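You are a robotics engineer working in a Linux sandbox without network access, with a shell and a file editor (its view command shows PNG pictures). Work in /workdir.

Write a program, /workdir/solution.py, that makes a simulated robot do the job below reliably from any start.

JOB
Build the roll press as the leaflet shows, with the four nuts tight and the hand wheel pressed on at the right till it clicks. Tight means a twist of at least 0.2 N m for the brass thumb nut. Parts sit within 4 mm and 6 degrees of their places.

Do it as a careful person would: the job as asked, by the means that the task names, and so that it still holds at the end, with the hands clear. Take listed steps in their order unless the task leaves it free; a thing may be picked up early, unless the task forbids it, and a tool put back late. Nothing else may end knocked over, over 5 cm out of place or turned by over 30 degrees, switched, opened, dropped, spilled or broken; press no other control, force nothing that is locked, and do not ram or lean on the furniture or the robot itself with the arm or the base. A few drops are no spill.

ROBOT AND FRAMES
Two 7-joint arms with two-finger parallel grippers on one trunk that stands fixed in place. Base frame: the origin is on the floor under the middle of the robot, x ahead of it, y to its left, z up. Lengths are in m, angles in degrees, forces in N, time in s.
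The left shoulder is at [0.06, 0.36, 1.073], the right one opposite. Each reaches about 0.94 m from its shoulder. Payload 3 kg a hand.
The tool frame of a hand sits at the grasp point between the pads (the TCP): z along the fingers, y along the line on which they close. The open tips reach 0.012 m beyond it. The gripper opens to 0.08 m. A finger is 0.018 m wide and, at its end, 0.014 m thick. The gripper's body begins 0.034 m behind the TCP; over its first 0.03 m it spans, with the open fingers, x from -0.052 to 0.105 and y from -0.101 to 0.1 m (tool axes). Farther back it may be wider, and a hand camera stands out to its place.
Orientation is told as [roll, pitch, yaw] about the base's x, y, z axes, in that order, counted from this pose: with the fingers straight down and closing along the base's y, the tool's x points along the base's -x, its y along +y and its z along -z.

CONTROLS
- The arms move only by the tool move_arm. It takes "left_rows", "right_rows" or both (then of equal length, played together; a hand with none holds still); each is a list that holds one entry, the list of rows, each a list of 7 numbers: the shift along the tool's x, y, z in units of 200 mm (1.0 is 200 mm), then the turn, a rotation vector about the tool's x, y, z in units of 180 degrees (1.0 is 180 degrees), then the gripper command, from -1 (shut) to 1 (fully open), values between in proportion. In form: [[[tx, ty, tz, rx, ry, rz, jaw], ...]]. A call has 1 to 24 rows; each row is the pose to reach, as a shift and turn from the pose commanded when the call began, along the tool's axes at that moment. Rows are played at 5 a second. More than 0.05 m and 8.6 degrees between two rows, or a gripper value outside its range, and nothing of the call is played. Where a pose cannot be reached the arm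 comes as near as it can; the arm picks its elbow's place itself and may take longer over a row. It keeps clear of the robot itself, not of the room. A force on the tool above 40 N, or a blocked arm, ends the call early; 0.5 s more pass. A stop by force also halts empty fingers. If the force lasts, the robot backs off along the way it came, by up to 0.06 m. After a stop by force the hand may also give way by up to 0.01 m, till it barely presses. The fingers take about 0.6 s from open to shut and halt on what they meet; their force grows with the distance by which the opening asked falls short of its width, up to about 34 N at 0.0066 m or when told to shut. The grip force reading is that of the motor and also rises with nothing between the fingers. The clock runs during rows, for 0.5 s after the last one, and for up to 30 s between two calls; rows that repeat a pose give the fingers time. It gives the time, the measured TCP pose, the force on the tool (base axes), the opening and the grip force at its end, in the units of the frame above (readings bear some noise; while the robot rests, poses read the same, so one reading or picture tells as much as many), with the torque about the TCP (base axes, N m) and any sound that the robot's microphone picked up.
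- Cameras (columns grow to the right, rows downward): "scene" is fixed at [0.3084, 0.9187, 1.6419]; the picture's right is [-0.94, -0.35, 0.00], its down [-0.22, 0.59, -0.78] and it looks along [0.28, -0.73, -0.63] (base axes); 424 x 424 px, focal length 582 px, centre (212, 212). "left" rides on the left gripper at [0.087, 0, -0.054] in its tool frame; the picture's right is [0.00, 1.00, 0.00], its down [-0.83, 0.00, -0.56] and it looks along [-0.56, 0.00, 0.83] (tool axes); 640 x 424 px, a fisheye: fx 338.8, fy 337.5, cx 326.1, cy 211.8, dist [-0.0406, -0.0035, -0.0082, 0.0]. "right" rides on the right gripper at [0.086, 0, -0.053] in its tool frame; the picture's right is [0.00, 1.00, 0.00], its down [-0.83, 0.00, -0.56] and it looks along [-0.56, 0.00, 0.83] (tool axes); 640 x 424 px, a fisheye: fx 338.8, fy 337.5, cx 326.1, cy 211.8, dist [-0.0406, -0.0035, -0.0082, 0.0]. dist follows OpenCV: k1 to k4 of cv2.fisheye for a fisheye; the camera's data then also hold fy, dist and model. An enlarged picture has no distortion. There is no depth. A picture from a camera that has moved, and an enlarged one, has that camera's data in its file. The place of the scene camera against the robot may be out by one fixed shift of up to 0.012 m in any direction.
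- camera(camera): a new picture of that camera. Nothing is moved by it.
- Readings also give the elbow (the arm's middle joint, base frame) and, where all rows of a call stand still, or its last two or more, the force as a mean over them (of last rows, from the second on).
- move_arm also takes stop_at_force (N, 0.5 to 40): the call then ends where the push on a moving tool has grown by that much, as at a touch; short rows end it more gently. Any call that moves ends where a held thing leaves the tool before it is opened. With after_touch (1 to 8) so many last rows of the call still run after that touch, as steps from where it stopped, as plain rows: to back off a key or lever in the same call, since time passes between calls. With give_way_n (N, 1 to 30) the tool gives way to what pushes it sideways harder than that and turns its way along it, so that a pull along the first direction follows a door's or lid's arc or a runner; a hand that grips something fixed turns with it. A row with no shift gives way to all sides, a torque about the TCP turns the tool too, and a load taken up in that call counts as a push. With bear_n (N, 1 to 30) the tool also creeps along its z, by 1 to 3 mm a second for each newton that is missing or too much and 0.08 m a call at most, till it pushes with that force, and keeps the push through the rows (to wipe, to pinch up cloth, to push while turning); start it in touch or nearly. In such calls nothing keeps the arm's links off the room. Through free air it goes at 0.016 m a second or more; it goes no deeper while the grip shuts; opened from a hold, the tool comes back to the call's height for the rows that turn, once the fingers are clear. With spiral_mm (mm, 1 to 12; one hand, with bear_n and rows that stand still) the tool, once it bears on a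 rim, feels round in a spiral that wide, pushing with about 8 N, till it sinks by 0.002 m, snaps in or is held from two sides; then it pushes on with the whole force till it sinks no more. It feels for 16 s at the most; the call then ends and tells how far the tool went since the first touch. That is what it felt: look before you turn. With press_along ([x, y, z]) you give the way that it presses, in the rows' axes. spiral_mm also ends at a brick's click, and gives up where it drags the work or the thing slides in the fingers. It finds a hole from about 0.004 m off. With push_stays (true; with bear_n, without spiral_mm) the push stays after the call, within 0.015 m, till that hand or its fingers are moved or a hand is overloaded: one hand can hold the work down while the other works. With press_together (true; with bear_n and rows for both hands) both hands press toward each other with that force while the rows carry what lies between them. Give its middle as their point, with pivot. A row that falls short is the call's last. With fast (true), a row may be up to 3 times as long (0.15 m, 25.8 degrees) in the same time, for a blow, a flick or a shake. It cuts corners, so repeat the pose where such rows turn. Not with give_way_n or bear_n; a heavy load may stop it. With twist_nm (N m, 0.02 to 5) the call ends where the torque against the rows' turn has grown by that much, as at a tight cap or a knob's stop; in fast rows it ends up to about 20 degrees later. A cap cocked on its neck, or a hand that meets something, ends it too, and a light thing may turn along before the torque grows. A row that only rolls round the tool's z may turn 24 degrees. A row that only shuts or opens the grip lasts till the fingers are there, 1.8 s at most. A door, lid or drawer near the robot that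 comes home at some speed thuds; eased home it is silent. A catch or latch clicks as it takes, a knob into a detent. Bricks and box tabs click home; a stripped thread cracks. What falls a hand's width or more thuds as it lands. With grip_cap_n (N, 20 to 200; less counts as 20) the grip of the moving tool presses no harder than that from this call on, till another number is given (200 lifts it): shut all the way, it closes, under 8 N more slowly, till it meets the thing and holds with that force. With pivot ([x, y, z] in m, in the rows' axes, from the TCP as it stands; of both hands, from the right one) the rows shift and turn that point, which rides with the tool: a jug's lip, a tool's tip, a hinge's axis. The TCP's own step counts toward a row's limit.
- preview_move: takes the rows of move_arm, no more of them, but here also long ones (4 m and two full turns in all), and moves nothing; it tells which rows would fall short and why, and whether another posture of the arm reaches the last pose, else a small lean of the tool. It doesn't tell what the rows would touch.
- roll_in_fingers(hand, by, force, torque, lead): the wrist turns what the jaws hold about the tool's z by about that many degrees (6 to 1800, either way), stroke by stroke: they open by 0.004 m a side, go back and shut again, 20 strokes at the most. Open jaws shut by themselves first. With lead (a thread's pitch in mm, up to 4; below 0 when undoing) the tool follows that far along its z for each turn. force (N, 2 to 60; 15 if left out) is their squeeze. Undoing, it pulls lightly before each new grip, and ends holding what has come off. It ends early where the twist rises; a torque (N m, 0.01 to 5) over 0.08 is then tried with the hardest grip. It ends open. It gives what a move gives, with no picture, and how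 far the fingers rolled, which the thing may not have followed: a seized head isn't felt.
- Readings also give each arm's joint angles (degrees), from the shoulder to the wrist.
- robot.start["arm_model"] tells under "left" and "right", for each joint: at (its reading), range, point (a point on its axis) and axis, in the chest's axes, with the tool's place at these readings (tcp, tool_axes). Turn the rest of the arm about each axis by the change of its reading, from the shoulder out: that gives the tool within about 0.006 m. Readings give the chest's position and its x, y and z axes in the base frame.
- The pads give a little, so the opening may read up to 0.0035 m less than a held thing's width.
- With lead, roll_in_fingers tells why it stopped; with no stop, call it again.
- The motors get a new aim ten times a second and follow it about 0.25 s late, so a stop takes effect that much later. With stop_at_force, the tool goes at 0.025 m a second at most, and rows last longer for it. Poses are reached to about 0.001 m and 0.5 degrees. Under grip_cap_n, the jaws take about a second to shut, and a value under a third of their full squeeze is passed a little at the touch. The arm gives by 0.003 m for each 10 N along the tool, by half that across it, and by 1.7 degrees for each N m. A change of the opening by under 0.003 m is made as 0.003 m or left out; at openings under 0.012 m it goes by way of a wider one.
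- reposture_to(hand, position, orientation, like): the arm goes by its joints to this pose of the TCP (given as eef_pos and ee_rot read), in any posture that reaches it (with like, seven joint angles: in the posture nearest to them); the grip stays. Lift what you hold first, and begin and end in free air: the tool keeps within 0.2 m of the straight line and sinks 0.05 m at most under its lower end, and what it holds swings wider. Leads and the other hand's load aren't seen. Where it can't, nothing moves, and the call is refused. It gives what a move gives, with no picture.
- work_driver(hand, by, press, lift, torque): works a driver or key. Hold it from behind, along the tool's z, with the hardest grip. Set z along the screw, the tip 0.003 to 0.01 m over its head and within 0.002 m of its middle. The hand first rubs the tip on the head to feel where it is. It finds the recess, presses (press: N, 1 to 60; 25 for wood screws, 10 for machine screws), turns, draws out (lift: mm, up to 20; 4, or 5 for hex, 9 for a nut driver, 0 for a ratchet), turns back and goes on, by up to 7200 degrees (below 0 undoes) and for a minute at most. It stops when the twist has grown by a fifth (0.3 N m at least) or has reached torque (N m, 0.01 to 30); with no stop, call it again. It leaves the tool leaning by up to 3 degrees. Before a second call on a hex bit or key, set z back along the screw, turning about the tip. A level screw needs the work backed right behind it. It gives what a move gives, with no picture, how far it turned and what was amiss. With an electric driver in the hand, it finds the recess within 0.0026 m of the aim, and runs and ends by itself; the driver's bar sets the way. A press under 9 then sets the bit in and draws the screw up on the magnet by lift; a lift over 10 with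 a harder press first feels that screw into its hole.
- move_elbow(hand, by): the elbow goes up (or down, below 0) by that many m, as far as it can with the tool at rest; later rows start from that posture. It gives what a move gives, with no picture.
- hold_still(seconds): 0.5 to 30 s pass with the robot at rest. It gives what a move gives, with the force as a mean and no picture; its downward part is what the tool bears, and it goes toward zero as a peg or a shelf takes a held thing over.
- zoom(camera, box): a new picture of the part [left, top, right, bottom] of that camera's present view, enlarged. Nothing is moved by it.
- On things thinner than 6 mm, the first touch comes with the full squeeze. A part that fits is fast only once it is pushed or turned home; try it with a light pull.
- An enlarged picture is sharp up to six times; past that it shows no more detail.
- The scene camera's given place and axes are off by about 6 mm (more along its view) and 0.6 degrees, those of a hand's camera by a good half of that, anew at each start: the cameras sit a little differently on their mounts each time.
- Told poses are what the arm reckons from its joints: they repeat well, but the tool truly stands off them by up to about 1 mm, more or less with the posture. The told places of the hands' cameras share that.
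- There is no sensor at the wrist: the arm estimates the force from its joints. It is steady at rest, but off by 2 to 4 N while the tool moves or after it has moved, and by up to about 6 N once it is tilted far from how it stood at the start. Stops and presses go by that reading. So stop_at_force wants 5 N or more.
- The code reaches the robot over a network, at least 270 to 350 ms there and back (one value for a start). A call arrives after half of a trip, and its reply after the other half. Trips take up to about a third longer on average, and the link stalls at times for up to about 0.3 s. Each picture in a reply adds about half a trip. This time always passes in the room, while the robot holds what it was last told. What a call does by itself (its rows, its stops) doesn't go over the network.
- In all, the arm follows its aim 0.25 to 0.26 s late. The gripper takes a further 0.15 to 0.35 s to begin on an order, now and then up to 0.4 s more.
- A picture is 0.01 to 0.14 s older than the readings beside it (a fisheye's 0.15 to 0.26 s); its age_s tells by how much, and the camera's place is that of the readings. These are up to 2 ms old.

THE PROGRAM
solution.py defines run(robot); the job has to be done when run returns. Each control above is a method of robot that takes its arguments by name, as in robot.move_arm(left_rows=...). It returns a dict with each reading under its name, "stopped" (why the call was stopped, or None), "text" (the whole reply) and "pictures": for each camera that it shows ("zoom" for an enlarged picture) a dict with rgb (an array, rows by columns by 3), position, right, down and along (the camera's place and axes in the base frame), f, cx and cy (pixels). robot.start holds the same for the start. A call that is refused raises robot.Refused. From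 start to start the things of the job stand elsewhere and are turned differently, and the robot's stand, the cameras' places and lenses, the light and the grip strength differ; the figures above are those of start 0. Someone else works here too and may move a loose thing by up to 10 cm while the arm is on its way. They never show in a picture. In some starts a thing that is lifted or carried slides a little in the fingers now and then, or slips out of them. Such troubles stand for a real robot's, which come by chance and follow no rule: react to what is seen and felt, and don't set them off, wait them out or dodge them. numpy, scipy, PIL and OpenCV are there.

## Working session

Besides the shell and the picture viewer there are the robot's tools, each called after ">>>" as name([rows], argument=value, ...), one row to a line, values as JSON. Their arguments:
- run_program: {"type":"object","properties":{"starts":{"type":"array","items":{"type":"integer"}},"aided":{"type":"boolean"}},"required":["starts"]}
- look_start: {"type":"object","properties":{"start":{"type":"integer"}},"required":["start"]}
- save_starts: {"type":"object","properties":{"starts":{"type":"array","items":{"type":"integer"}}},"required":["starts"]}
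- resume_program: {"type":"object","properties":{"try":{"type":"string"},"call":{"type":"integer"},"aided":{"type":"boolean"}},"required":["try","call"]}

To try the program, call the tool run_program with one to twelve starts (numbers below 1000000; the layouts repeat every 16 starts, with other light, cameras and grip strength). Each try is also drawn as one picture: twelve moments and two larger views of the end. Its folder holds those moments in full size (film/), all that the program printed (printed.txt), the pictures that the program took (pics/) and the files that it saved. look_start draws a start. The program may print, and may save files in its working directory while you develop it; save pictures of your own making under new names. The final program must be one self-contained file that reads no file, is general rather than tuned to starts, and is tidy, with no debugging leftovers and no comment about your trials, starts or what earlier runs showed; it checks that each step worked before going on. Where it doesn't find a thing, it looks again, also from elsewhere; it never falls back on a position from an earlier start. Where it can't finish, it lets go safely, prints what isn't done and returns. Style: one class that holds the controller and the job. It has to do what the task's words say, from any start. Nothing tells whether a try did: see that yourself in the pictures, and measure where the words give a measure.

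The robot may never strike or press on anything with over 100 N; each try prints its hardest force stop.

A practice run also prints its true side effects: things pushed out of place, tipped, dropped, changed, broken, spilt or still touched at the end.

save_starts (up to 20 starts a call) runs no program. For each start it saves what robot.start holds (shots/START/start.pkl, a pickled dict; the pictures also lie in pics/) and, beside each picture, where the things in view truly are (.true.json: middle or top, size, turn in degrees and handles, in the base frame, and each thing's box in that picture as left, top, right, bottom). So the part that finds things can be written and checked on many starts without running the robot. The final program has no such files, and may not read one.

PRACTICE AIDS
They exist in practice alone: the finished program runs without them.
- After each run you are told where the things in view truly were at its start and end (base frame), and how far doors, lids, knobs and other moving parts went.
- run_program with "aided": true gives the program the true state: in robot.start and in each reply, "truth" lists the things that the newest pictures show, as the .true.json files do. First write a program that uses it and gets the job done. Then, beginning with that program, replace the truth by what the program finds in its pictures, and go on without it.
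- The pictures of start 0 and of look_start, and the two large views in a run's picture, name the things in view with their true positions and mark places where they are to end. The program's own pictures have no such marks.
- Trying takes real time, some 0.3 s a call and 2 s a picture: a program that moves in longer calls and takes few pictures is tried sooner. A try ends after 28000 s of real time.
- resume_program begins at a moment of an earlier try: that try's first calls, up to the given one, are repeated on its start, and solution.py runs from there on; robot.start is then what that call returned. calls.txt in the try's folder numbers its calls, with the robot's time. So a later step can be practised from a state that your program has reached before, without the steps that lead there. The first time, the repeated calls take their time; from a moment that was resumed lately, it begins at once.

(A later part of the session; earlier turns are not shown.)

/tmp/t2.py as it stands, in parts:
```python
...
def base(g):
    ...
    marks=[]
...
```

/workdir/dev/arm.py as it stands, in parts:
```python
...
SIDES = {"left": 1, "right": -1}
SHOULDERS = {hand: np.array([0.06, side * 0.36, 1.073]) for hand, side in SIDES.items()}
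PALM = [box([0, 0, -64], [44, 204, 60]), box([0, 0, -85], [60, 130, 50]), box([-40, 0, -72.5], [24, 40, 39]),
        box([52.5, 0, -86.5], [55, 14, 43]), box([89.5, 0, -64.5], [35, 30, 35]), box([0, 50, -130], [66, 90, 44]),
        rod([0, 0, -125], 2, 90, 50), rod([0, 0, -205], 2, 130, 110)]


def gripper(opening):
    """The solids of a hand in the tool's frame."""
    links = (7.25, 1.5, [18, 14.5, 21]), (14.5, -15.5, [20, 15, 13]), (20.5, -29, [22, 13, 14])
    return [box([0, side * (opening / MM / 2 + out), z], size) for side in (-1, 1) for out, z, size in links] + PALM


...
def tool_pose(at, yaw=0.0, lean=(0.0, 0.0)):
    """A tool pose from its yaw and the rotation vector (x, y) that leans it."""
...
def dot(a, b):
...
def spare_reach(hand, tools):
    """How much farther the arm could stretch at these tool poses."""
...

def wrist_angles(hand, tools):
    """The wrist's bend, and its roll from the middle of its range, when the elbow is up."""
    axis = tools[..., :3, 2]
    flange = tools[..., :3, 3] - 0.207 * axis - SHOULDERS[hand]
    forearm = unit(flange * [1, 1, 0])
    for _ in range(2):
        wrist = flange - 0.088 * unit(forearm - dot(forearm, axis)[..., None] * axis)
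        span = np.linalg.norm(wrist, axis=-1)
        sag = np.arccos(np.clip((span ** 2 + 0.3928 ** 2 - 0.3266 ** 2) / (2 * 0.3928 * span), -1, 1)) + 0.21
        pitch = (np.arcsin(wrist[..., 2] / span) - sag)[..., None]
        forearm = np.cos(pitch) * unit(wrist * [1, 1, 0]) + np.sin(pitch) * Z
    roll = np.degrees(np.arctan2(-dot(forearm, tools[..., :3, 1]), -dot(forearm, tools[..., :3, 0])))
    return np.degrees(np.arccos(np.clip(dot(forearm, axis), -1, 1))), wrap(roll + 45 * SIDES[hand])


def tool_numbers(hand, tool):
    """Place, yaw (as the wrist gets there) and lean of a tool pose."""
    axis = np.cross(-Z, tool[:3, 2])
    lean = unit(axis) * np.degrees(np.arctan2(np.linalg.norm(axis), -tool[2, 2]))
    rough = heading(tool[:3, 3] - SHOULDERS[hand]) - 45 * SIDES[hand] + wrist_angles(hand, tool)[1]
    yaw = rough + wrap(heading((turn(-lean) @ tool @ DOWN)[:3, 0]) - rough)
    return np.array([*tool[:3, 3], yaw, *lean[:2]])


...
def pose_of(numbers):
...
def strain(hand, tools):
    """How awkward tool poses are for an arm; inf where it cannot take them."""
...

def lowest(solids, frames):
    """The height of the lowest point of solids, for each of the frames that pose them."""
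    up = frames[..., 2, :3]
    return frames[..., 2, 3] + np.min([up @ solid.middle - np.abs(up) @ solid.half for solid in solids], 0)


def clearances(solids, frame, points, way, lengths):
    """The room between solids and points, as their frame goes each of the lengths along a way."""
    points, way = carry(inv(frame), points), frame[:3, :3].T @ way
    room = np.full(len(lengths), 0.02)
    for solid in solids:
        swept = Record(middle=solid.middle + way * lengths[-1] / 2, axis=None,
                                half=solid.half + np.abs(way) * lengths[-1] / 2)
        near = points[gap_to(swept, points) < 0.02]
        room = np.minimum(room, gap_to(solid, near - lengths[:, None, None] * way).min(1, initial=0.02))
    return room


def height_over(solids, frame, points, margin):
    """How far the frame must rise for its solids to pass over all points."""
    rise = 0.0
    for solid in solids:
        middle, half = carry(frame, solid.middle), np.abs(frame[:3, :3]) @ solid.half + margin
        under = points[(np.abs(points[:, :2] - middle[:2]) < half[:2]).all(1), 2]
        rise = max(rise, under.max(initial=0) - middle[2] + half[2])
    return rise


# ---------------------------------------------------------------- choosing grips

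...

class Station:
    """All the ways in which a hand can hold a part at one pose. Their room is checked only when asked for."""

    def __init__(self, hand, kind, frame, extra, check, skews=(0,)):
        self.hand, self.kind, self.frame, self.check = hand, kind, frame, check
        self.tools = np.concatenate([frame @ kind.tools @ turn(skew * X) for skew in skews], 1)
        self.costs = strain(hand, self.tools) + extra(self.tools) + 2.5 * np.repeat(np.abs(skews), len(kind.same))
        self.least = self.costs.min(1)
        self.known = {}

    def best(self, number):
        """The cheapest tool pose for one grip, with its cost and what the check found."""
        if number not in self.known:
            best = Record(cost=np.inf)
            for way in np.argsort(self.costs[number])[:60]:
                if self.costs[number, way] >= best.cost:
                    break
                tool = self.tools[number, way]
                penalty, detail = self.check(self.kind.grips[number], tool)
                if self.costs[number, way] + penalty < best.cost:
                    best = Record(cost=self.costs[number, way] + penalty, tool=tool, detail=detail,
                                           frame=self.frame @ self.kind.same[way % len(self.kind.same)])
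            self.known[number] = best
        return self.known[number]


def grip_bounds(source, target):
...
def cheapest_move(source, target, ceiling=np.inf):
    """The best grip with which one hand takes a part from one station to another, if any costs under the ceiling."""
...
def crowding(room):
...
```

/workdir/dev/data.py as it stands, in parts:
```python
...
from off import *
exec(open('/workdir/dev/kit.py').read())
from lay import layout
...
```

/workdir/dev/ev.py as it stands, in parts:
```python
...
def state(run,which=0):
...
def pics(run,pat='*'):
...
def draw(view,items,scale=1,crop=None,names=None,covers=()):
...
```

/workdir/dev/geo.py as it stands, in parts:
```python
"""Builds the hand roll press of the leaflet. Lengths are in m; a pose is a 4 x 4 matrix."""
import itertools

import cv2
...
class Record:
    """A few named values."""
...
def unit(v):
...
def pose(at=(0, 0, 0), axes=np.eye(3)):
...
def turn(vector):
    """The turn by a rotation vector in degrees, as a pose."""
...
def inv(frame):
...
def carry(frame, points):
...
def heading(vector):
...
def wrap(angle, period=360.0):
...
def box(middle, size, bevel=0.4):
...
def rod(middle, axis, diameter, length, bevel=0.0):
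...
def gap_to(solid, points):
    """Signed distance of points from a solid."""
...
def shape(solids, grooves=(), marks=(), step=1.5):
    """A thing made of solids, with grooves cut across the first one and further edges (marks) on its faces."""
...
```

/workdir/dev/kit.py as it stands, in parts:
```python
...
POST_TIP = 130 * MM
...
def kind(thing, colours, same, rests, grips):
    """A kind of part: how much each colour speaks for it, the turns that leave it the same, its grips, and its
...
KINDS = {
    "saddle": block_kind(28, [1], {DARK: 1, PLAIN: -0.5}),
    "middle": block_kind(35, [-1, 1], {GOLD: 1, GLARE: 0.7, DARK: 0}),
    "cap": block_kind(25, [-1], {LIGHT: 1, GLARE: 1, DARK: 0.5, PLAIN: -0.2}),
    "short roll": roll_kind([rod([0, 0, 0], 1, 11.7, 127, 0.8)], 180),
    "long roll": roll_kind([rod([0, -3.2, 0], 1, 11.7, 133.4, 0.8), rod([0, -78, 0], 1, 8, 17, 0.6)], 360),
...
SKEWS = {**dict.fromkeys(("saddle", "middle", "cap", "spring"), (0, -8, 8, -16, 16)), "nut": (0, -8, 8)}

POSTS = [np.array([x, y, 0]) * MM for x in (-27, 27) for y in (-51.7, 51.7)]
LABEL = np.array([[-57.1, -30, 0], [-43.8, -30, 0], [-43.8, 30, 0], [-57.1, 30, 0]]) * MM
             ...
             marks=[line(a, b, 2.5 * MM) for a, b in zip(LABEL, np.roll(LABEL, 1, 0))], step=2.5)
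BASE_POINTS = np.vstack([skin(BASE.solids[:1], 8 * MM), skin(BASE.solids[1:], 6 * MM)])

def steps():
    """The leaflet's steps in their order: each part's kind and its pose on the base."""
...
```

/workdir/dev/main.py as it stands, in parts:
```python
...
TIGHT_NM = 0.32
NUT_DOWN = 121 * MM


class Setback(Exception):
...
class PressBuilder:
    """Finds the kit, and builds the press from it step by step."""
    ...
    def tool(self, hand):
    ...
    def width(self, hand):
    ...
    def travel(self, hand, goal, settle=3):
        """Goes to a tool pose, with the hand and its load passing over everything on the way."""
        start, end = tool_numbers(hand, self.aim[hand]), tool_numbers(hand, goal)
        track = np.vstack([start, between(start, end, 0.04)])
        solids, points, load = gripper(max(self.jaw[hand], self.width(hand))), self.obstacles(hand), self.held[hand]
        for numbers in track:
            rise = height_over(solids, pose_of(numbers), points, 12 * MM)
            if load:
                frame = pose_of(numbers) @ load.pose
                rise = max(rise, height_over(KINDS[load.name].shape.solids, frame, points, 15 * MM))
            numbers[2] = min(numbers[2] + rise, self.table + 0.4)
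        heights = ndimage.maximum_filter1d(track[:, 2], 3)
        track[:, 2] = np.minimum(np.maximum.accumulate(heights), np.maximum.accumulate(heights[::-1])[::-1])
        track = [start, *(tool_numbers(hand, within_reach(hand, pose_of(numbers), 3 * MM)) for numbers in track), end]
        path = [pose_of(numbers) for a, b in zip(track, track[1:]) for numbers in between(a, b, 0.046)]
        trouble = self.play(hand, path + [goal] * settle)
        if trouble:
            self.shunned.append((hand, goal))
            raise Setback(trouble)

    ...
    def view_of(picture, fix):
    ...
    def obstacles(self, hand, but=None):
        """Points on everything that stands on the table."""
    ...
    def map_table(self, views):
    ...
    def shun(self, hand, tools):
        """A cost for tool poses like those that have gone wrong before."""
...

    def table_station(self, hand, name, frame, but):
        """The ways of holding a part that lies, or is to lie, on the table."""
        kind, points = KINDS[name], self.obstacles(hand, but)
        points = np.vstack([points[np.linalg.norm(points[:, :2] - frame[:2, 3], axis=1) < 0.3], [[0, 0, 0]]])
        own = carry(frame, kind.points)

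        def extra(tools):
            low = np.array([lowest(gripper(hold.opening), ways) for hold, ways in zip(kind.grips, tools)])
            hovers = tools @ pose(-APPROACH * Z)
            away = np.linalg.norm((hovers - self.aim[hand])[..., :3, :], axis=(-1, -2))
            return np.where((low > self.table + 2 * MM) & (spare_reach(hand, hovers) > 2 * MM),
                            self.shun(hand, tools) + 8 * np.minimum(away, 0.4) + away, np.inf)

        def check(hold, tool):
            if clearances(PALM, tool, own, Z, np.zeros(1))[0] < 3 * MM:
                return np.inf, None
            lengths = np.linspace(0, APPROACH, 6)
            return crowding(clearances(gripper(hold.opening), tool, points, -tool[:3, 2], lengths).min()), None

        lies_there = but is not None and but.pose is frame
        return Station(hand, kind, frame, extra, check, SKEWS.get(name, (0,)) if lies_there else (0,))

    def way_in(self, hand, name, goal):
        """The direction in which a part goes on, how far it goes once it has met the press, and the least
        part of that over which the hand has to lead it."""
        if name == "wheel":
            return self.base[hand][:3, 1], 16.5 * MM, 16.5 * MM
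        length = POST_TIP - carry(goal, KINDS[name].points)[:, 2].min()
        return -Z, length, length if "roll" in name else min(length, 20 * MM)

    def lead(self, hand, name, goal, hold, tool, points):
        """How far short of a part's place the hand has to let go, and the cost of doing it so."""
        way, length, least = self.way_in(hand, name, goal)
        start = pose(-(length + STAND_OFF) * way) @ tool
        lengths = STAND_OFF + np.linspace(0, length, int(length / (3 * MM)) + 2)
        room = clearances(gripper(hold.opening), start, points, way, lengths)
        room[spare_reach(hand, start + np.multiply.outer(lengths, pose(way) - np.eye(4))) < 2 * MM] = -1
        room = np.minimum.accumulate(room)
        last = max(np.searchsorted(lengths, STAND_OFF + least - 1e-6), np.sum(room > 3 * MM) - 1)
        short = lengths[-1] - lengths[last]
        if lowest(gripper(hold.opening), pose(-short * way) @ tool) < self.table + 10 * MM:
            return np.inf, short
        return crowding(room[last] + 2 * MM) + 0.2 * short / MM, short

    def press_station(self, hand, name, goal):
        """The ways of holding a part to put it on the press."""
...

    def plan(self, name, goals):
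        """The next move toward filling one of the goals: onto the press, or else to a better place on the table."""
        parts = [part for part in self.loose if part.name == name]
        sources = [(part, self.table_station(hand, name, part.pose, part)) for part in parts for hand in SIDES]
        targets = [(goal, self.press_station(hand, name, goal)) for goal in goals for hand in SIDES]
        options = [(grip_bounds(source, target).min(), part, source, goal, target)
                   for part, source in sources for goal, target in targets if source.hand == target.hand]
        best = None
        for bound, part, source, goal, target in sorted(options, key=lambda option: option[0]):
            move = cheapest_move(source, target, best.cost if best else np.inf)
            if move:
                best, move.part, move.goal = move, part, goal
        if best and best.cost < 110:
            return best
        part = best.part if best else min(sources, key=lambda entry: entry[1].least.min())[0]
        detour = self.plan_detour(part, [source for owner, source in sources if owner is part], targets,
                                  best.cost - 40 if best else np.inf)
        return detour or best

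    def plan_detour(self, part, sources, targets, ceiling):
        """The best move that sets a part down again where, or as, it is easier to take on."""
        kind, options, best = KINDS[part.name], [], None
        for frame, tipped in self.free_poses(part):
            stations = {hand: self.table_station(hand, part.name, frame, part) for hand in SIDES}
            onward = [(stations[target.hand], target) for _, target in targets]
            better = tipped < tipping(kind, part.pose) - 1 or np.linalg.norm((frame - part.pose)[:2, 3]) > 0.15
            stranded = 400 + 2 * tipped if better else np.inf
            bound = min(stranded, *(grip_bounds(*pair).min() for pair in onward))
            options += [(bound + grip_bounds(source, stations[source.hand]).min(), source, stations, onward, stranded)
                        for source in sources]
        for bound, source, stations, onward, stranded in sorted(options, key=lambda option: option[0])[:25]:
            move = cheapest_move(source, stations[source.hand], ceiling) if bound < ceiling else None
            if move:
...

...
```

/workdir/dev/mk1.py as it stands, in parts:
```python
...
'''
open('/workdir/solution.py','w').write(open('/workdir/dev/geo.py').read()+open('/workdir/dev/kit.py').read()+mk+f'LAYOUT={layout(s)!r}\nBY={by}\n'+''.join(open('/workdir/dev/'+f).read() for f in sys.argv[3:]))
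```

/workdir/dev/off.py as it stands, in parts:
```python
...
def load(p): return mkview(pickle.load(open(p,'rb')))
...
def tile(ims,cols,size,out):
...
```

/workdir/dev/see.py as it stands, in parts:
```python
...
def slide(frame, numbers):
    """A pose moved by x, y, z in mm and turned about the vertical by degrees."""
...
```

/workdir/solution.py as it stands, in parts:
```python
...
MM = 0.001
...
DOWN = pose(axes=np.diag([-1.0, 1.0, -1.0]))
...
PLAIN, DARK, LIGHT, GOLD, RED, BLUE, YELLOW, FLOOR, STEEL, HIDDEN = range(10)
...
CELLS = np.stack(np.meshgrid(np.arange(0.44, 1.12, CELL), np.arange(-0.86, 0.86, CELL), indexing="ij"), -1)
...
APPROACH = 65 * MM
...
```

```bash
cd /workdir; cat > /tmp/a.py <<'E'
exec(open('/workdir/dev/ev.py').read())
for run,name,h,at,nb in (('runs/007_start1','cap','left',(0.902,0.164),4),('runs/007_start11','spring','right',(0.867,-0.177),5)):
  b=state(run); b.bench=np.abs(CELLS[...,0]-0.75)<0.2; b.cradle=None; b.loose=[]; b.ground=np.full(CELLS.shape[:2],HIDDEN,np.uint8)
  V=pics(run,'survey_views')
  for v in V: v.eye=v.told@b.fix[v.hand]
  b.map_table(V); p=min(b.loose,key=lambda p:np.linalg.norm(p.pose[:2,3]-at))
  for built in (0,nb):
    b.built=[e for st in steps()[:built] for e in st]; b.loose=[q for q in b.loose if not any(q.name==n for n,_ in b.built)]
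    st=b.table_station(h,name,p.pose,p); pts=b.obstacles(h,p); pts=pts[np.linalg.norm(pts[:,:2]-at,axis=1)<0.3]; R=[]
    for g,w in np.argwhere(np.isfinite(st.costs)):
        hold=st.kind.grips[g]; T=st.tools[g,w]
        if name=='spring' and (w+g)%3: continue
        c=clearances(gripper(hold.opening),T,pts,-T[:3,2],np.linspace(0,APPROACH,6)); R.append((c.min()*1000,c[0]*1000,st.costs[g,w],hold.width*1000,g,w,*tool_numbers(h,T)[3:],spare_reach(h,T)*1000))
    R=np.array(R); print(run,built,len(R),'wall x',b.wall[:,0].min().round(3)); print(R[np.argsort(-R[:,0])[:3]].round(1)); print(R[np.argsort(-R[:,1])[:2]].round(1))
E
python3 /tmp/a.py
```

```text
runs/007_start1 0 35 wall x 0.968
[[  -8.9   -3.9   34.5   20.   138.     1.   -20.6   -7.1  -18.7    4.3]
 [ -11.9   -7.8   54.7   20.    42.     0.  -200.6   -7.1  -18.7    4.3]
 [ -14.7   -8.8   65.8   20.    42.     4.  -199.2    0.6  -21.5    6.2]]
[[ -8.9  -3.9  34.5  20.  138.    1.  -20.6  -7.1 -18.7   4.3]
 [-21.4  -4.5  66.3  20.  135.    9.  -25.  -26.  -21.4  17.5]]
runs/007_start1 4 35 wall x 0.968
[[  -8.9   -3.9   34.5   20.   138.     1.   -20.6   -7.1  -18.7    4.3]
 [ -11.9   -7.8   54.7   20.    42.     0.  -200.6   -7.1  -18.7    4.3]
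 [ -14.7   -8.8   65.8   20.    42.     4.  -199.2    0.6  -21.5    6.2]]
[[  -8.9   -3.9   34.5   20.   138.     1.   -20.6   -7.1  -18.7    4.3]
 [ -11.9   -7.8   54.7   20.    42.     0.  -200.6   -7.1  -18.7    4.3]]
runs/007_start11 0 191 wall x 0.952
[[  5.8   5.8  75.8  18.   35.  202.  150.   13.9  -8.    3.7]
 [  5.8   5.8  75.8  18.   71.  238.  150.   13.9  -8.    3.7]
 [ -1.1  -1.1  73.2  18.   71.  178.  -30.   13.9  -8.    3.7]]
[[  5.8   5.8  75.8  18.   35.  202.  150.   13.9  -8.    3.7]
 [  5.8   5.8  75.8  18.   71.  238.  150.   13.9  -8.    3.7]]
runs/007_start11 5 191 wall x 0.952
[[ -1.6  -1.6  75.8  18.   35.  202.  150.   13.9  -8.    3.7]
 [ -1.6  -1.6  75.8  18.   71.  238.  150.   13.9  -8.    3.7]
 [ -4.2  -4.2  58.   18.   21.  108.  180.7   8.   -9.9   6.4]]
[[ -1.6  -1.6  75.8  18.   35.  202.  150.   13.9  -8.    3.7]
 [ -1.6  -1.6  75.8  18.   71.  238.  150.   13.9  -8.    3.7]]
```

```bash
cd /workdir; python3 - <<'E'
p='dev/arm.py'; s=open(p).read()
s=s.replace('''        rod([0, 0, -125], 2, 90, 50), rod([0, 0, -205], 2, 130, 110)]''','''        rod([0, 0, -195], 2, 90, 190)]
WRIST = [rod([0, 38, 0], 1, 104, 176), box([44, 0, -5], [88, 90, 110])]
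FOREARM = [box([0, 88, -95], [80, 60, 150]), rod([0, 0, -270], 2, 120, 220)]''')
a=s.index('def wrist_angles'); b=s.index('def tool_numbers')
s=s[:a]+'''def forearm_of(hand, tools):
    """The wrist's place and the forearm's direction at these tool poses, when the elbow is up."""
    axis = tools[..., :3, 2]
    flange = tools[..., :3, 3] - 0.207 * axis - SHOULDERS[hand]
    forearm = unit(flange * [1, 1, 0])
    for _ in range(2):
        wrist = flange - 0.088 * unit(forearm - dot(forearm, axis)[..., None] * axis)
        span = np.linalg.norm(wrist, axis=-1)
        sag = np.arccos(np.clip((span ** 2 + 0.3928 ** 2 - 0.3266 ** 2) / (2 * 0.3928 * span), -1, 1)) + 0.21
        pitch = (np.arcsin(wrist[..., 2] / span) - sag)[..., None]
        forearm = np.cos(pitch) * unit(wrist * [1, 1, 0]) + np.sin(pitch) * Z
    return wrist + SHOULDERS[hand], forearm


def wrist_angles(hand, tools):
    """The wrist's bend, and its roll from the middle of its range."""
    _, forearm = forearm_of(hand, tools)
    roll = np.degrees(np.arctan2(-dot(forearm, tools[..., :3, 1]), -dot(forearm, tools[..., :3, 0])))
    return np.degrees(np.arccos(np.clip(dot(forearm, tools[..., :3, 2]), -1, 1))), wrap(roll + 45 * SIDES[hand])


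def limbs(hand, tool, opening):
    """Hand, wrist and forearm at a tool pose: the solids of each, with their frame."""
    wrist, forearm = forearm_of(hand, tool)
    across = unit(np.cross(tool[:3, 2], forearm))
    frames = [pose(wrist, np.stack([np.cross(across, along), SIDES[hand] * across, along], 1))
              for along in (tool[:3, 2], forearm)]
    return list(zip((gripper(opening), WRIST, FOREARM), (tool, *frames)))


'''+s[b:]
s=s.replace('''def gripper(opening):''','''@functools.lru_cache(64)
def gripper(opening):''')
a=s.index('def clearances'); b=s.index('def height_over')
s=s[:a]+'''def clearances(bodies, points, way, lengths):
    """The room between bodies (solids with their frame) and points, as they go each of the lengths along a way."""
    room = np.full(len(lengths), 0.02)
    for solids, frame in bodies:
        local, step = carry(inv(frame), points), frame[:3, :3].T @ way
        for solid in solids:
            middle, half = solid.middle + step * lengths[-1] / 2, solid.half + np.abs(step) * lengths[-1] / 2
            near = local[(np.abs(local - middle) < half + 0.01).all(1)]
            if len(near):
                room = np.minimum(room, gap_to(solid, near - lengths[:, None, None] * step).min(1))
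    return room


'''+s[b:]
open(p,'w').write(s)
p='dev/geo.py'; s=open(p).read().replace("import itertools\n","import functools\nimport itertools\n"); open(p,'w').write(s)
E
cat > /tmp/a.py <<'E'
exec(open('/workdir/dev/ev.py').read())
ims=[]
for s in (0,5,9,3):
  st=pickle.load(open(f'/workdir/shots/{s}/start.pkl','rb'))
  v=PressBuilder.view_of(st['pictures']['scene'],np.eye(4)); items=[]
  for h in SIDES:
    T=pose(st[h+'_eef_pos'],Rotation.from_euler('xyz',st[h+'_ee_rot'],degrees=True).as_matrix())@DOWN
    items+=[(shape(so,step=4),fr) for so,fr in limbs(h,T,0.08)]
  ims.append(draw(v,items,2))
tile(ims,2,800,'/workdir/v/a.png')
E
python3 /tmp/a.py
```

```text
(no output)
```

View /workdir/v/a.png

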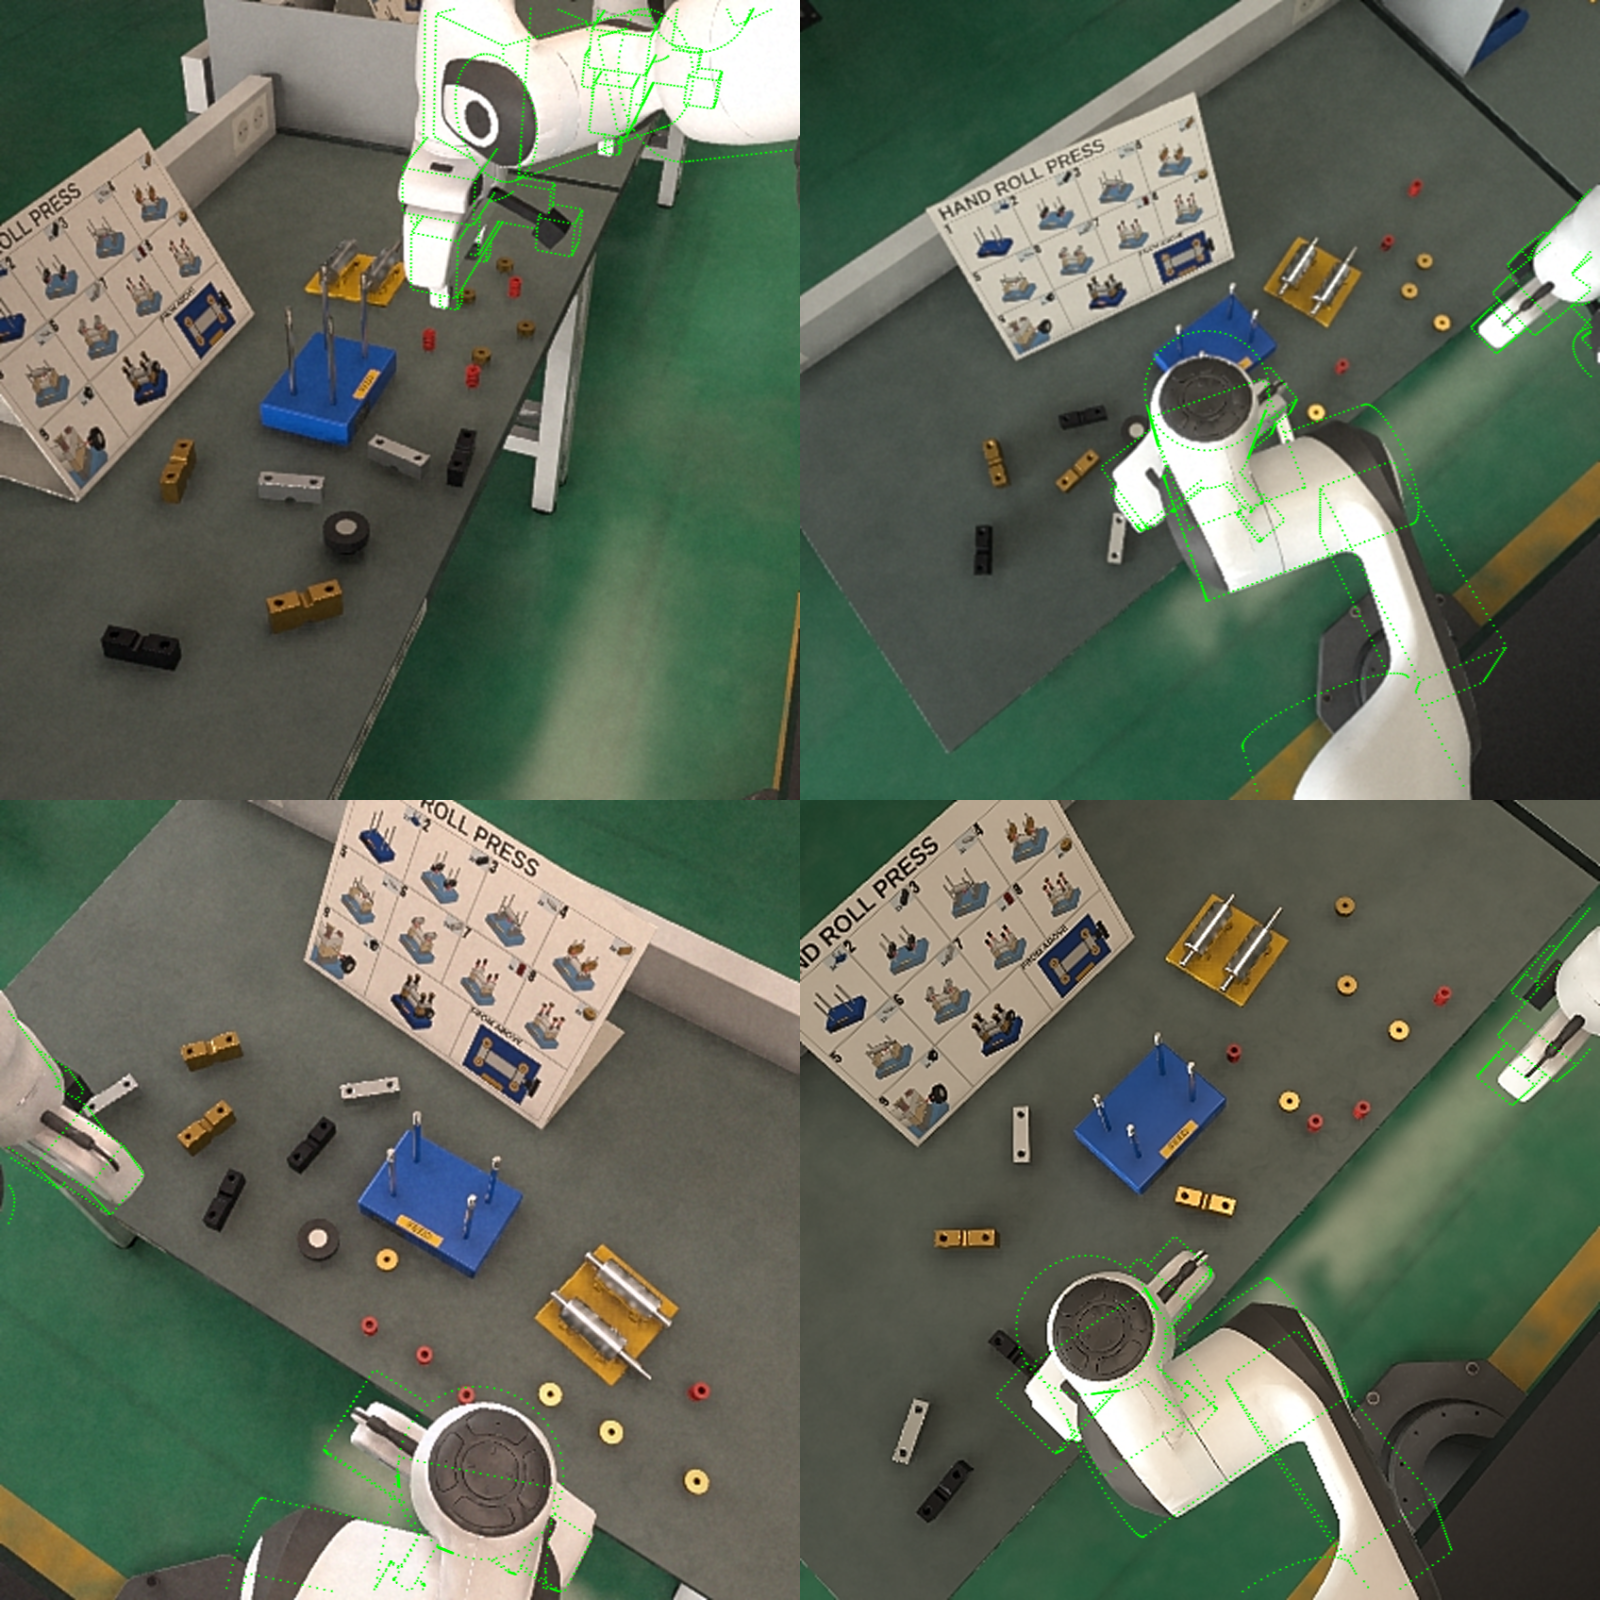

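```bash
cd /workdir; python3 - <<'E'
p='dev/arm.py'; s=open(p).read()
a=s.index('def limbs'); b=s.index('def tool_numbers')
s=s[:a]+'''def limbs(hand, tools, opening):
    """Hand, wrist and forearm at tool poses: the solids of each, with their frames. The arms are mirror images."""
    wrist, forearm = forearm_of(hand, tools)
    across = unit(np.cross(tools[..., :3, 2], forearm))
    frames = [tools.copy(), tools.copy(), tools.copy()]
    for frame, along in zip(frames[1:], (tools[..., :3, 2], forearm)):
        frame[..., :3, :] = np.stack([np.cross(across, along), across, along, wrist], -1)
    return [(solids, frame * [1, SIDES[hand], 1, 1]) for solids, frame in zip((gripper(opening), WRIST, FOREARM), frames)]


'''+s[b:]
a=s.index('def lowest'); b=s.index('def clearances')
s=s[:a]+'''def lowest(bodies):
    """The height of the lowest point of bodies, which are solids with their frame or frames."""
    return np.min([frames[..., 2, 3] + frames[..., 2, :3] @ solid.middle - np.abs(frames[..., 2, :3]) @ solid.half
                   for solids, frames in bodies for solid in solids], 0)


def least_gaps(bodies, points):
    """The room between bodies and a few points, for many frames at once."""
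    gaps = []
    for solids, frames in bodies:
        local = (points - frames[:, None, :3, 3]) @ frames[:, :3, :3]
        gaps += [gap_to(solid, local).min(1) for solid in solids]
    return np.min(gaps, 0)


'''+s[b:]
s=s.replace('''    """The room between bodies (solids with their frame) and points, as they go each of the lengths along a way."""''','''    """The room between bodies and points, as the bodies go each of the lengths along a way."""''')
a=s.index('def height_over'); b=s.index('# ---------------------------------------------------------------- choosing')
s=s[:a]+'''def height_over(bodies, points, margin):
    """How far bodies must rise to pass over all points."""
    rise = 0.0
    for solids, frame in bodies:
        for solid in solids:
            middle, half = carry(frame, solid.middle), np.abs(frame[:3, :3]) @ solid.half + margin
            under = points[(np.abs(points[:, :2] - middle[:2]) < half[:2]).all(1)]
            grown = Record(middle=solid.middle, half=solid.half + margin, axis=None)
            over = carry(inv(frame), under + Z)
            rise = max(rise, box_exit(grown, over, -frame[2, :3]).max(initial=0) - 1)
    return rise


'''+s[b:]
s=s.replace('''            grown = Record(middle=solid.middle, half=solid.half + margin, axis=None)
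            over = carry(inv(frame), under + Z)
            rise = max(rise, box_exit(grown, over, -frame[2, :3]).max(initial=0) - 1)
''','''            down = np.where(np.abs(frame[2, :3]) < 1e-6, 1e-6, -frame[2, :3])
            ends = [(solid.middle + side * (solid.half + margin) - carry(inv(frame), under)) / down for side in (-1, 1)]
            enters, leaves = np.minimum(*ends).max(1), np.maximum(*ends).min(1)
            rise = max(rise, leaves[enters < leaves].max(initial=0))
''')
a=s.index('class Station'); b=s.index('    def best')
s=s[:a]+'''class Station:
    """All the ways in which a hand can hold a part at one pose. Their room is checked only when asked for.

    A skew (roll, yaw) sets the open hand askew, so that its fingers turn the part into line as they close.
    """

    def __init__(self, hand, kind, frame, extra, check, skews=((0, 0),)):
        self.hand, self.kind, self.frame, self.check = hand, kind, frame, check
        self.tools = np.concatenate([slide(frame, [0, 0, 0, yaw]) @ kind.tools @ turn(roll * X)
                                     for roll, yaw in skews], 1)
        self.costs = strain(hand, self.tools) + np.repeat(np.abs(skews) @ [2.5, 1.2], len(kind.same))
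        for hold, tools, costs in zip(kind.grips, self.tools, self.costs):
            able = np.isfinite(costs)
            if able.any():
                costs[able] += extra(hold, tools[able])
        self.least = self.costs.min(1)
        self.known = {}

'''+s[b:]
s=s.replace("[:60]:","[:30]:")
open(p,'w').write(s)

p='dev/kit.py'; s=open(p).read()
a=s.index('SKEWS ='); b=s.index('POSTS = [')
s=s[:a]+'''SKEWS = {**dict.fromkeys(("saddle", "middle", "cap"), list(itertools.product(range(-24, 25, 8), range(-24, 25, 12)))),
         "spring": [(roll, 0) for roll in range(-24, 25, 6)], "nut": [(roll, 0) for roll in range(-12, 13, 6)]}

'''+s[b:]
s=s.replace('''BASE_POINTS =''','''POST_POINTS = np.array([post + (POST_TIP - drop * MM) * Z for post in POSTS for drop in (2, 25, 50, 80)])
BASE_POINTS =''')
open(p,'w').write(s)

p='dev/main.py'; s=open(p).read()
s=s.replace('''        solids, points, load = gripper(max(self.jaw[hand], self.width(hand))), self.obstacles(hand), self.held[hand]
        for numbers in track:
            rise = height_over(solids, pose_of(numbers), points, 12 * MM)
            if load:
                frame = pose_of(numbers) @ load.pose
                rise = max(rise, height_over(KINDS[load.name].shape.solids, frame, points, 15 * MM))
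            numbers[2] = min(numbers[2] + rise, self.table + 0.4)
''','''        opening, points, load = max(self.jaw[hand], self.width(hand)), self.obstacles(hand), self.held[hand]
        for numbers in track:
            bodies = limbs(hand, pose_of(numbers), opening)
            if load:
                bodies.append((KINDS[load.name].shape.solids, pose_of(numbers) @ load.pose))
            rise = max(height_over(bodies, points, 13 * MM), self.table + 15 * MM - lowest(bodies))
            numbers[2] = min(numbers[2] + rise, self.table + 0.4)
''')
a=s.index('    def table_station'); b=s.index('    def way_in')
s=s[:a]+'''    def table_station(self, hand, name, frame, but, skews=((0, 0),)):
        """The ways of holding a part that lies, or is to lie, on the table."""
        kind, points = KINDS[name], self.obstacles(hand, but)
        points = points[np.linalg.norm(points[:, :2] - frame[:2, 3], axis=1) < 0.45]
        own, posts = carry(frame, kind.points), carry(self.base[hand], POST_POINTS)

        def extra(hold, tools):
            bodies, hovers = limbs(hand, tools, hold.opening), tools @ pose(-APPROACH * Z)
            able = (lowest(bodies) > self.table + 2 * MM) & (spare_reach(hand, hovers) > 2 * MM)
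            able[able] = least_gaps([(solids, frames[able]) for solids, frames in bodies], posts) > 3 * MM
            away = np.linalg.norm((hovers - self.aim[hand])[:, :3], axis=(1, 2))
            return np.where(able, self.shun(hand, tools) + 8 * np.minimum(away, 0.4) + away, np.inf)

        def check(hold, tool):
            if clearances([(PALM, tool)], own, Z, np.zeros(1))[0] < 3 * MM:
                return np.inf, None
            lengths = np.linspace(0, APPROACH, 6)
            return crowding(clearances(limbs(hand, tool, hold.opening), points, -tool[:3, 2], lengths).min()), None

        return Station(hand, kind, frame, extra, check, skews)

'''+s[b:]
s=s.replace("clearances(gripper(hold.opening), start, points, way, lengths)","clearances(limbs(hand, start, hold.opening), points, way, lengths)")
s=s.replace("lowest(gripper(hold.opening), pose(-short * way) @ tool)","lowest(limbs(hand, pose(-short * way) @ tool, hold.opening))")
s=s.replace('''        def extra(tools):
            return np.where(np.isfinite(strain''','''        def extra(_, tools):
            return np.where(np.isfinite(strain''')
a=s.index('    def plan(self'); b=s.index('    def plan_detour')
s=s[:a]+'''    def plan(self, name, goals):
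        """The next move toward filling one of the goals: onto the press, or else to a better place on the table."""
        parts = [part for part in self.loose if part.name == name]
        targets = [(goal, self.press_station(hand, name, goal)) for goal in goals for hand in SIDES]
        best = None
        for skews in ([(0, 0)], SKEWS.get(name)):
            if not skews or (best and best.cost < FAIR_COST):
                break
            sources = [(part, self.table_station(hand, name, part.pose, part, skews))
                       for part in parts for hand in SIDES]
            options = [(grip_bounds(source, target).min(), part, source, goal, target)
                       for part, source in sources for goal, target in targets if source.hand == target.hand]
            for _, part, source, goal, target in sorted(options, key=lambda option: option[0]):
                move = cheapest_move(source, target, best.cost if best else np.inf)
                if move:
                    best, move.part, move.goal = move, part, goal
        if best and best.cost < FAIR_COST:
            return best
        for part in [best.part] if best else parts:
            detour = self.plan_detour(part, [source for owner, source in sources if owner is part], targets,
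                                      best.cost - 30 if best else np.inf)
            if detour:
                return detour
        return best

'''+s[b:]
s=s.replace("NUT_DOWN = 121 * MM\n","NUT_DOWN = 121 * MM\nFAIR_COST = 75\n")
open(p,'w').write(s)
E
OMP_NUM_THREADS=1 python3 dev/ev2.py 70 runs/007_*
```

```text
runs/007_start0
  middl l c108 w20 885,109,767 y-52 l35 sp10 -> press 780,-152,917 y-0 l35 sp8
  slowest 8.6s
runs/007_start1
  NO cap
  slowest 5.7s
runs/007_start11
  saddl l c61 w20 856,54,760 y-39 l25 sp12 -> TABLE 640,134,760 y-120 l25 sp153
  cap l c71 w20 752,376,757 y149 l40 sp176 -> press 779,-151,907 y-180 l40 sp16
  NO spring
  slowest 6.6s
runs/007_start2
  cap l c82 w20 837,202,757 y113 l40 sp54 -> press 780,-152,907 y-180 l40 sp16
  slowest 5.1s
runs/007_start3
  short r c104 w34 905,-250,769 y98 l20 sp7 -> press 779,1,814 y90 l6 sp19
  cap l c76 w20 890,135,761 y-43 l30 sp8 -> press 780,-51,910 y0 l30 sp58
  slowest 5.5s
runs/007_start5
  wheel l c3 w51 754,186,765 y-75 l0 sp84 -> TABLE 634,66,765 y-75 l0 sp153
  slowest 5.3s
runs/007_start7
  short r c55 w34 841,-76,765 y-54 l16 sp15 -> TABLE 662,-142,759 y90 l0 sp157
  long  r c12 w34 789,-115,765 y126 l0 sp31 -> TABLE 662,-142,759 y90 l0 sp157
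  sprin r c4 w18 706,-241,758 y90 l0 sp140 -> TABLE 634,48,758 y90 l0 sp94
  slowest 1.9s
runs/007_start8
  middl r c70 w20 733,-19,771 y2 l10 sp74 -> press 780,48,920 y0 l10 sp9
  wheel l c6 w51 735,229,766 y-60 l0 sp111 -> TABLE 640,44,766 y-60 l0 sp138
  slowest 5.1s
```

```bash
cd /workdir; cat > /tmp/a.py <<'E'
exec(open('/workdir/dev/ev.py').read())
for run,name,h,at,nb in (('runs/007_start1','cap','left',(0.902,0.164),4),('runs/007_start11','spring','right',(0.867,-0.177),5)):
  b=state(run); b.bench=np.abs(CELLS[...,0]-0.75)<0.2; b.cradle=None; b.loose=[]; b.ground=np.full(CELLS.shape[:2],HIDDEN,np.uint8)
  V=pics(run,'survey_views')
  for v in V: v.eye=v.told@b.fix[v.hand]
  b.map_table(V); p=min(b.loose,key=lambda p:np.linalg.norm(p.pose[:2,3]-at))
  for built in (0,nb):
   b.built=[e for st in steps()[:built] for e in st]; b.loose=[p]
   pts=b.obstacles(h,p); pts=pts[np.linalg.norm(pts[:,:2]-at,axis=1)<0.4]
   for off in ((0,) if name=='spring' else (-0.03,0,0.03)):
    P=carry(p.pose,[off,0,0.008])
    C=[(y,l,d) for y in range(0,360,10) for l in range(5,70,5) for d in range(-100,101,10)]
    T=np.array([tool_pose(P,y,-l*turn(d*Z)[:2,1]) for y,l,d in C]); C=np.array(C)
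    ok=np.isfinite(strain(h,T)); T,C=T[ok],C[ok]
    B=limbs(h,T,0.034); g=least_gaps(B,carry(b.base[h],POST_POINTS)); ok=(lowest(B)>b.table+0.002)&(g>-0.005); T,C=T[ok],C[ok]
    c=np.array([clearances(limbs(h,t,0.034),pts,-t[:3,2],np.linspace(0,APPROACH,4)).min() for t in T])
    print(run,built,off,len(T),'ok',(c>0.002).sum())
    for i in np.argsort(-np.minimum(c,0.008)*3000+C[:,1]*0.2)[:3]: print('   ',C[i],round(c[i]*1000,1),'roll',round(np.degrees(np.arcsin(T[i,2,1]))),'spare',round(spare_reach(h,T[i])*1000),'y-axis vs part',round(wrap(heading(T[i,:3,1])-heading(p.pose[:3,1]),180)))
E
python3 /tmp/a.py
```

```text
runs/007_start1 0 -0.03 0 ok 0
runs/007_start1 0 0 5 ok 0
    [120  55 -60] -16.4 roll 0 spare 7 y-axis vs part -39
    [120  50 -60] -17.4 roll 0 spare 5 y-axis vs part -39
    [120  45 -60] -18.2 roll 0 spare 3 y-axis vs part -39
runs/007_start1 0 0.03 47 ok 0
    [100  25 -70] -5.0 roll -4 spare 2 y-axis vs part -58
    [280  25 -70] -5.0 roll 4 spare 2 y-axis vs part -58
    [290  30 -70] -4.9 roll 0 spare 7 y-axis vs part -49
runs/007_start1 4 -0.03 0 ok 0
runs/007_start1 4 0 5 ok 0
    [120  55 -60] -19.5 roll 0 spare 7 y-axis vs part -39
    [120  50 -60] -21.2 roll 0 spare 5 y-axis vs part -39
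    [120  45 -60] -22.0 roll 0 spare 3 y-axis vs part -39
runs/007_start1 4 0.03 47 ok 0
    [280  30 -70] -6.0 roll 5 spare 7 y-axis vs part -58
    [100  30 -70] -6.0 roll -5 spare 7 y-axis vs part -58
    [100  35 -70] -6.1 roll -6 spare 11 y-axis vs part -58
runs/007_start11 0 0 54 ok 0
    [260  25  70] -5.2 roll 4 spare 7 y-axis vs part 79
    [80 25 70] -5.2 roll -4 spare 7 y-axis vs part 79
    [70 25 70] -5.4 roll 0 spare 7 y-axis vs part 70
runs/007_start11 5 0 54 ok 0
    [260  30  70] -5.4 roll 5 spare 12 y-axis vs part 79
    [80 30 70] -5.4 roll -5 spare 12 y-axis vs part 79
    [260  35  70] -6.8 roll 6 spare 16 y-axis vs part 78
```

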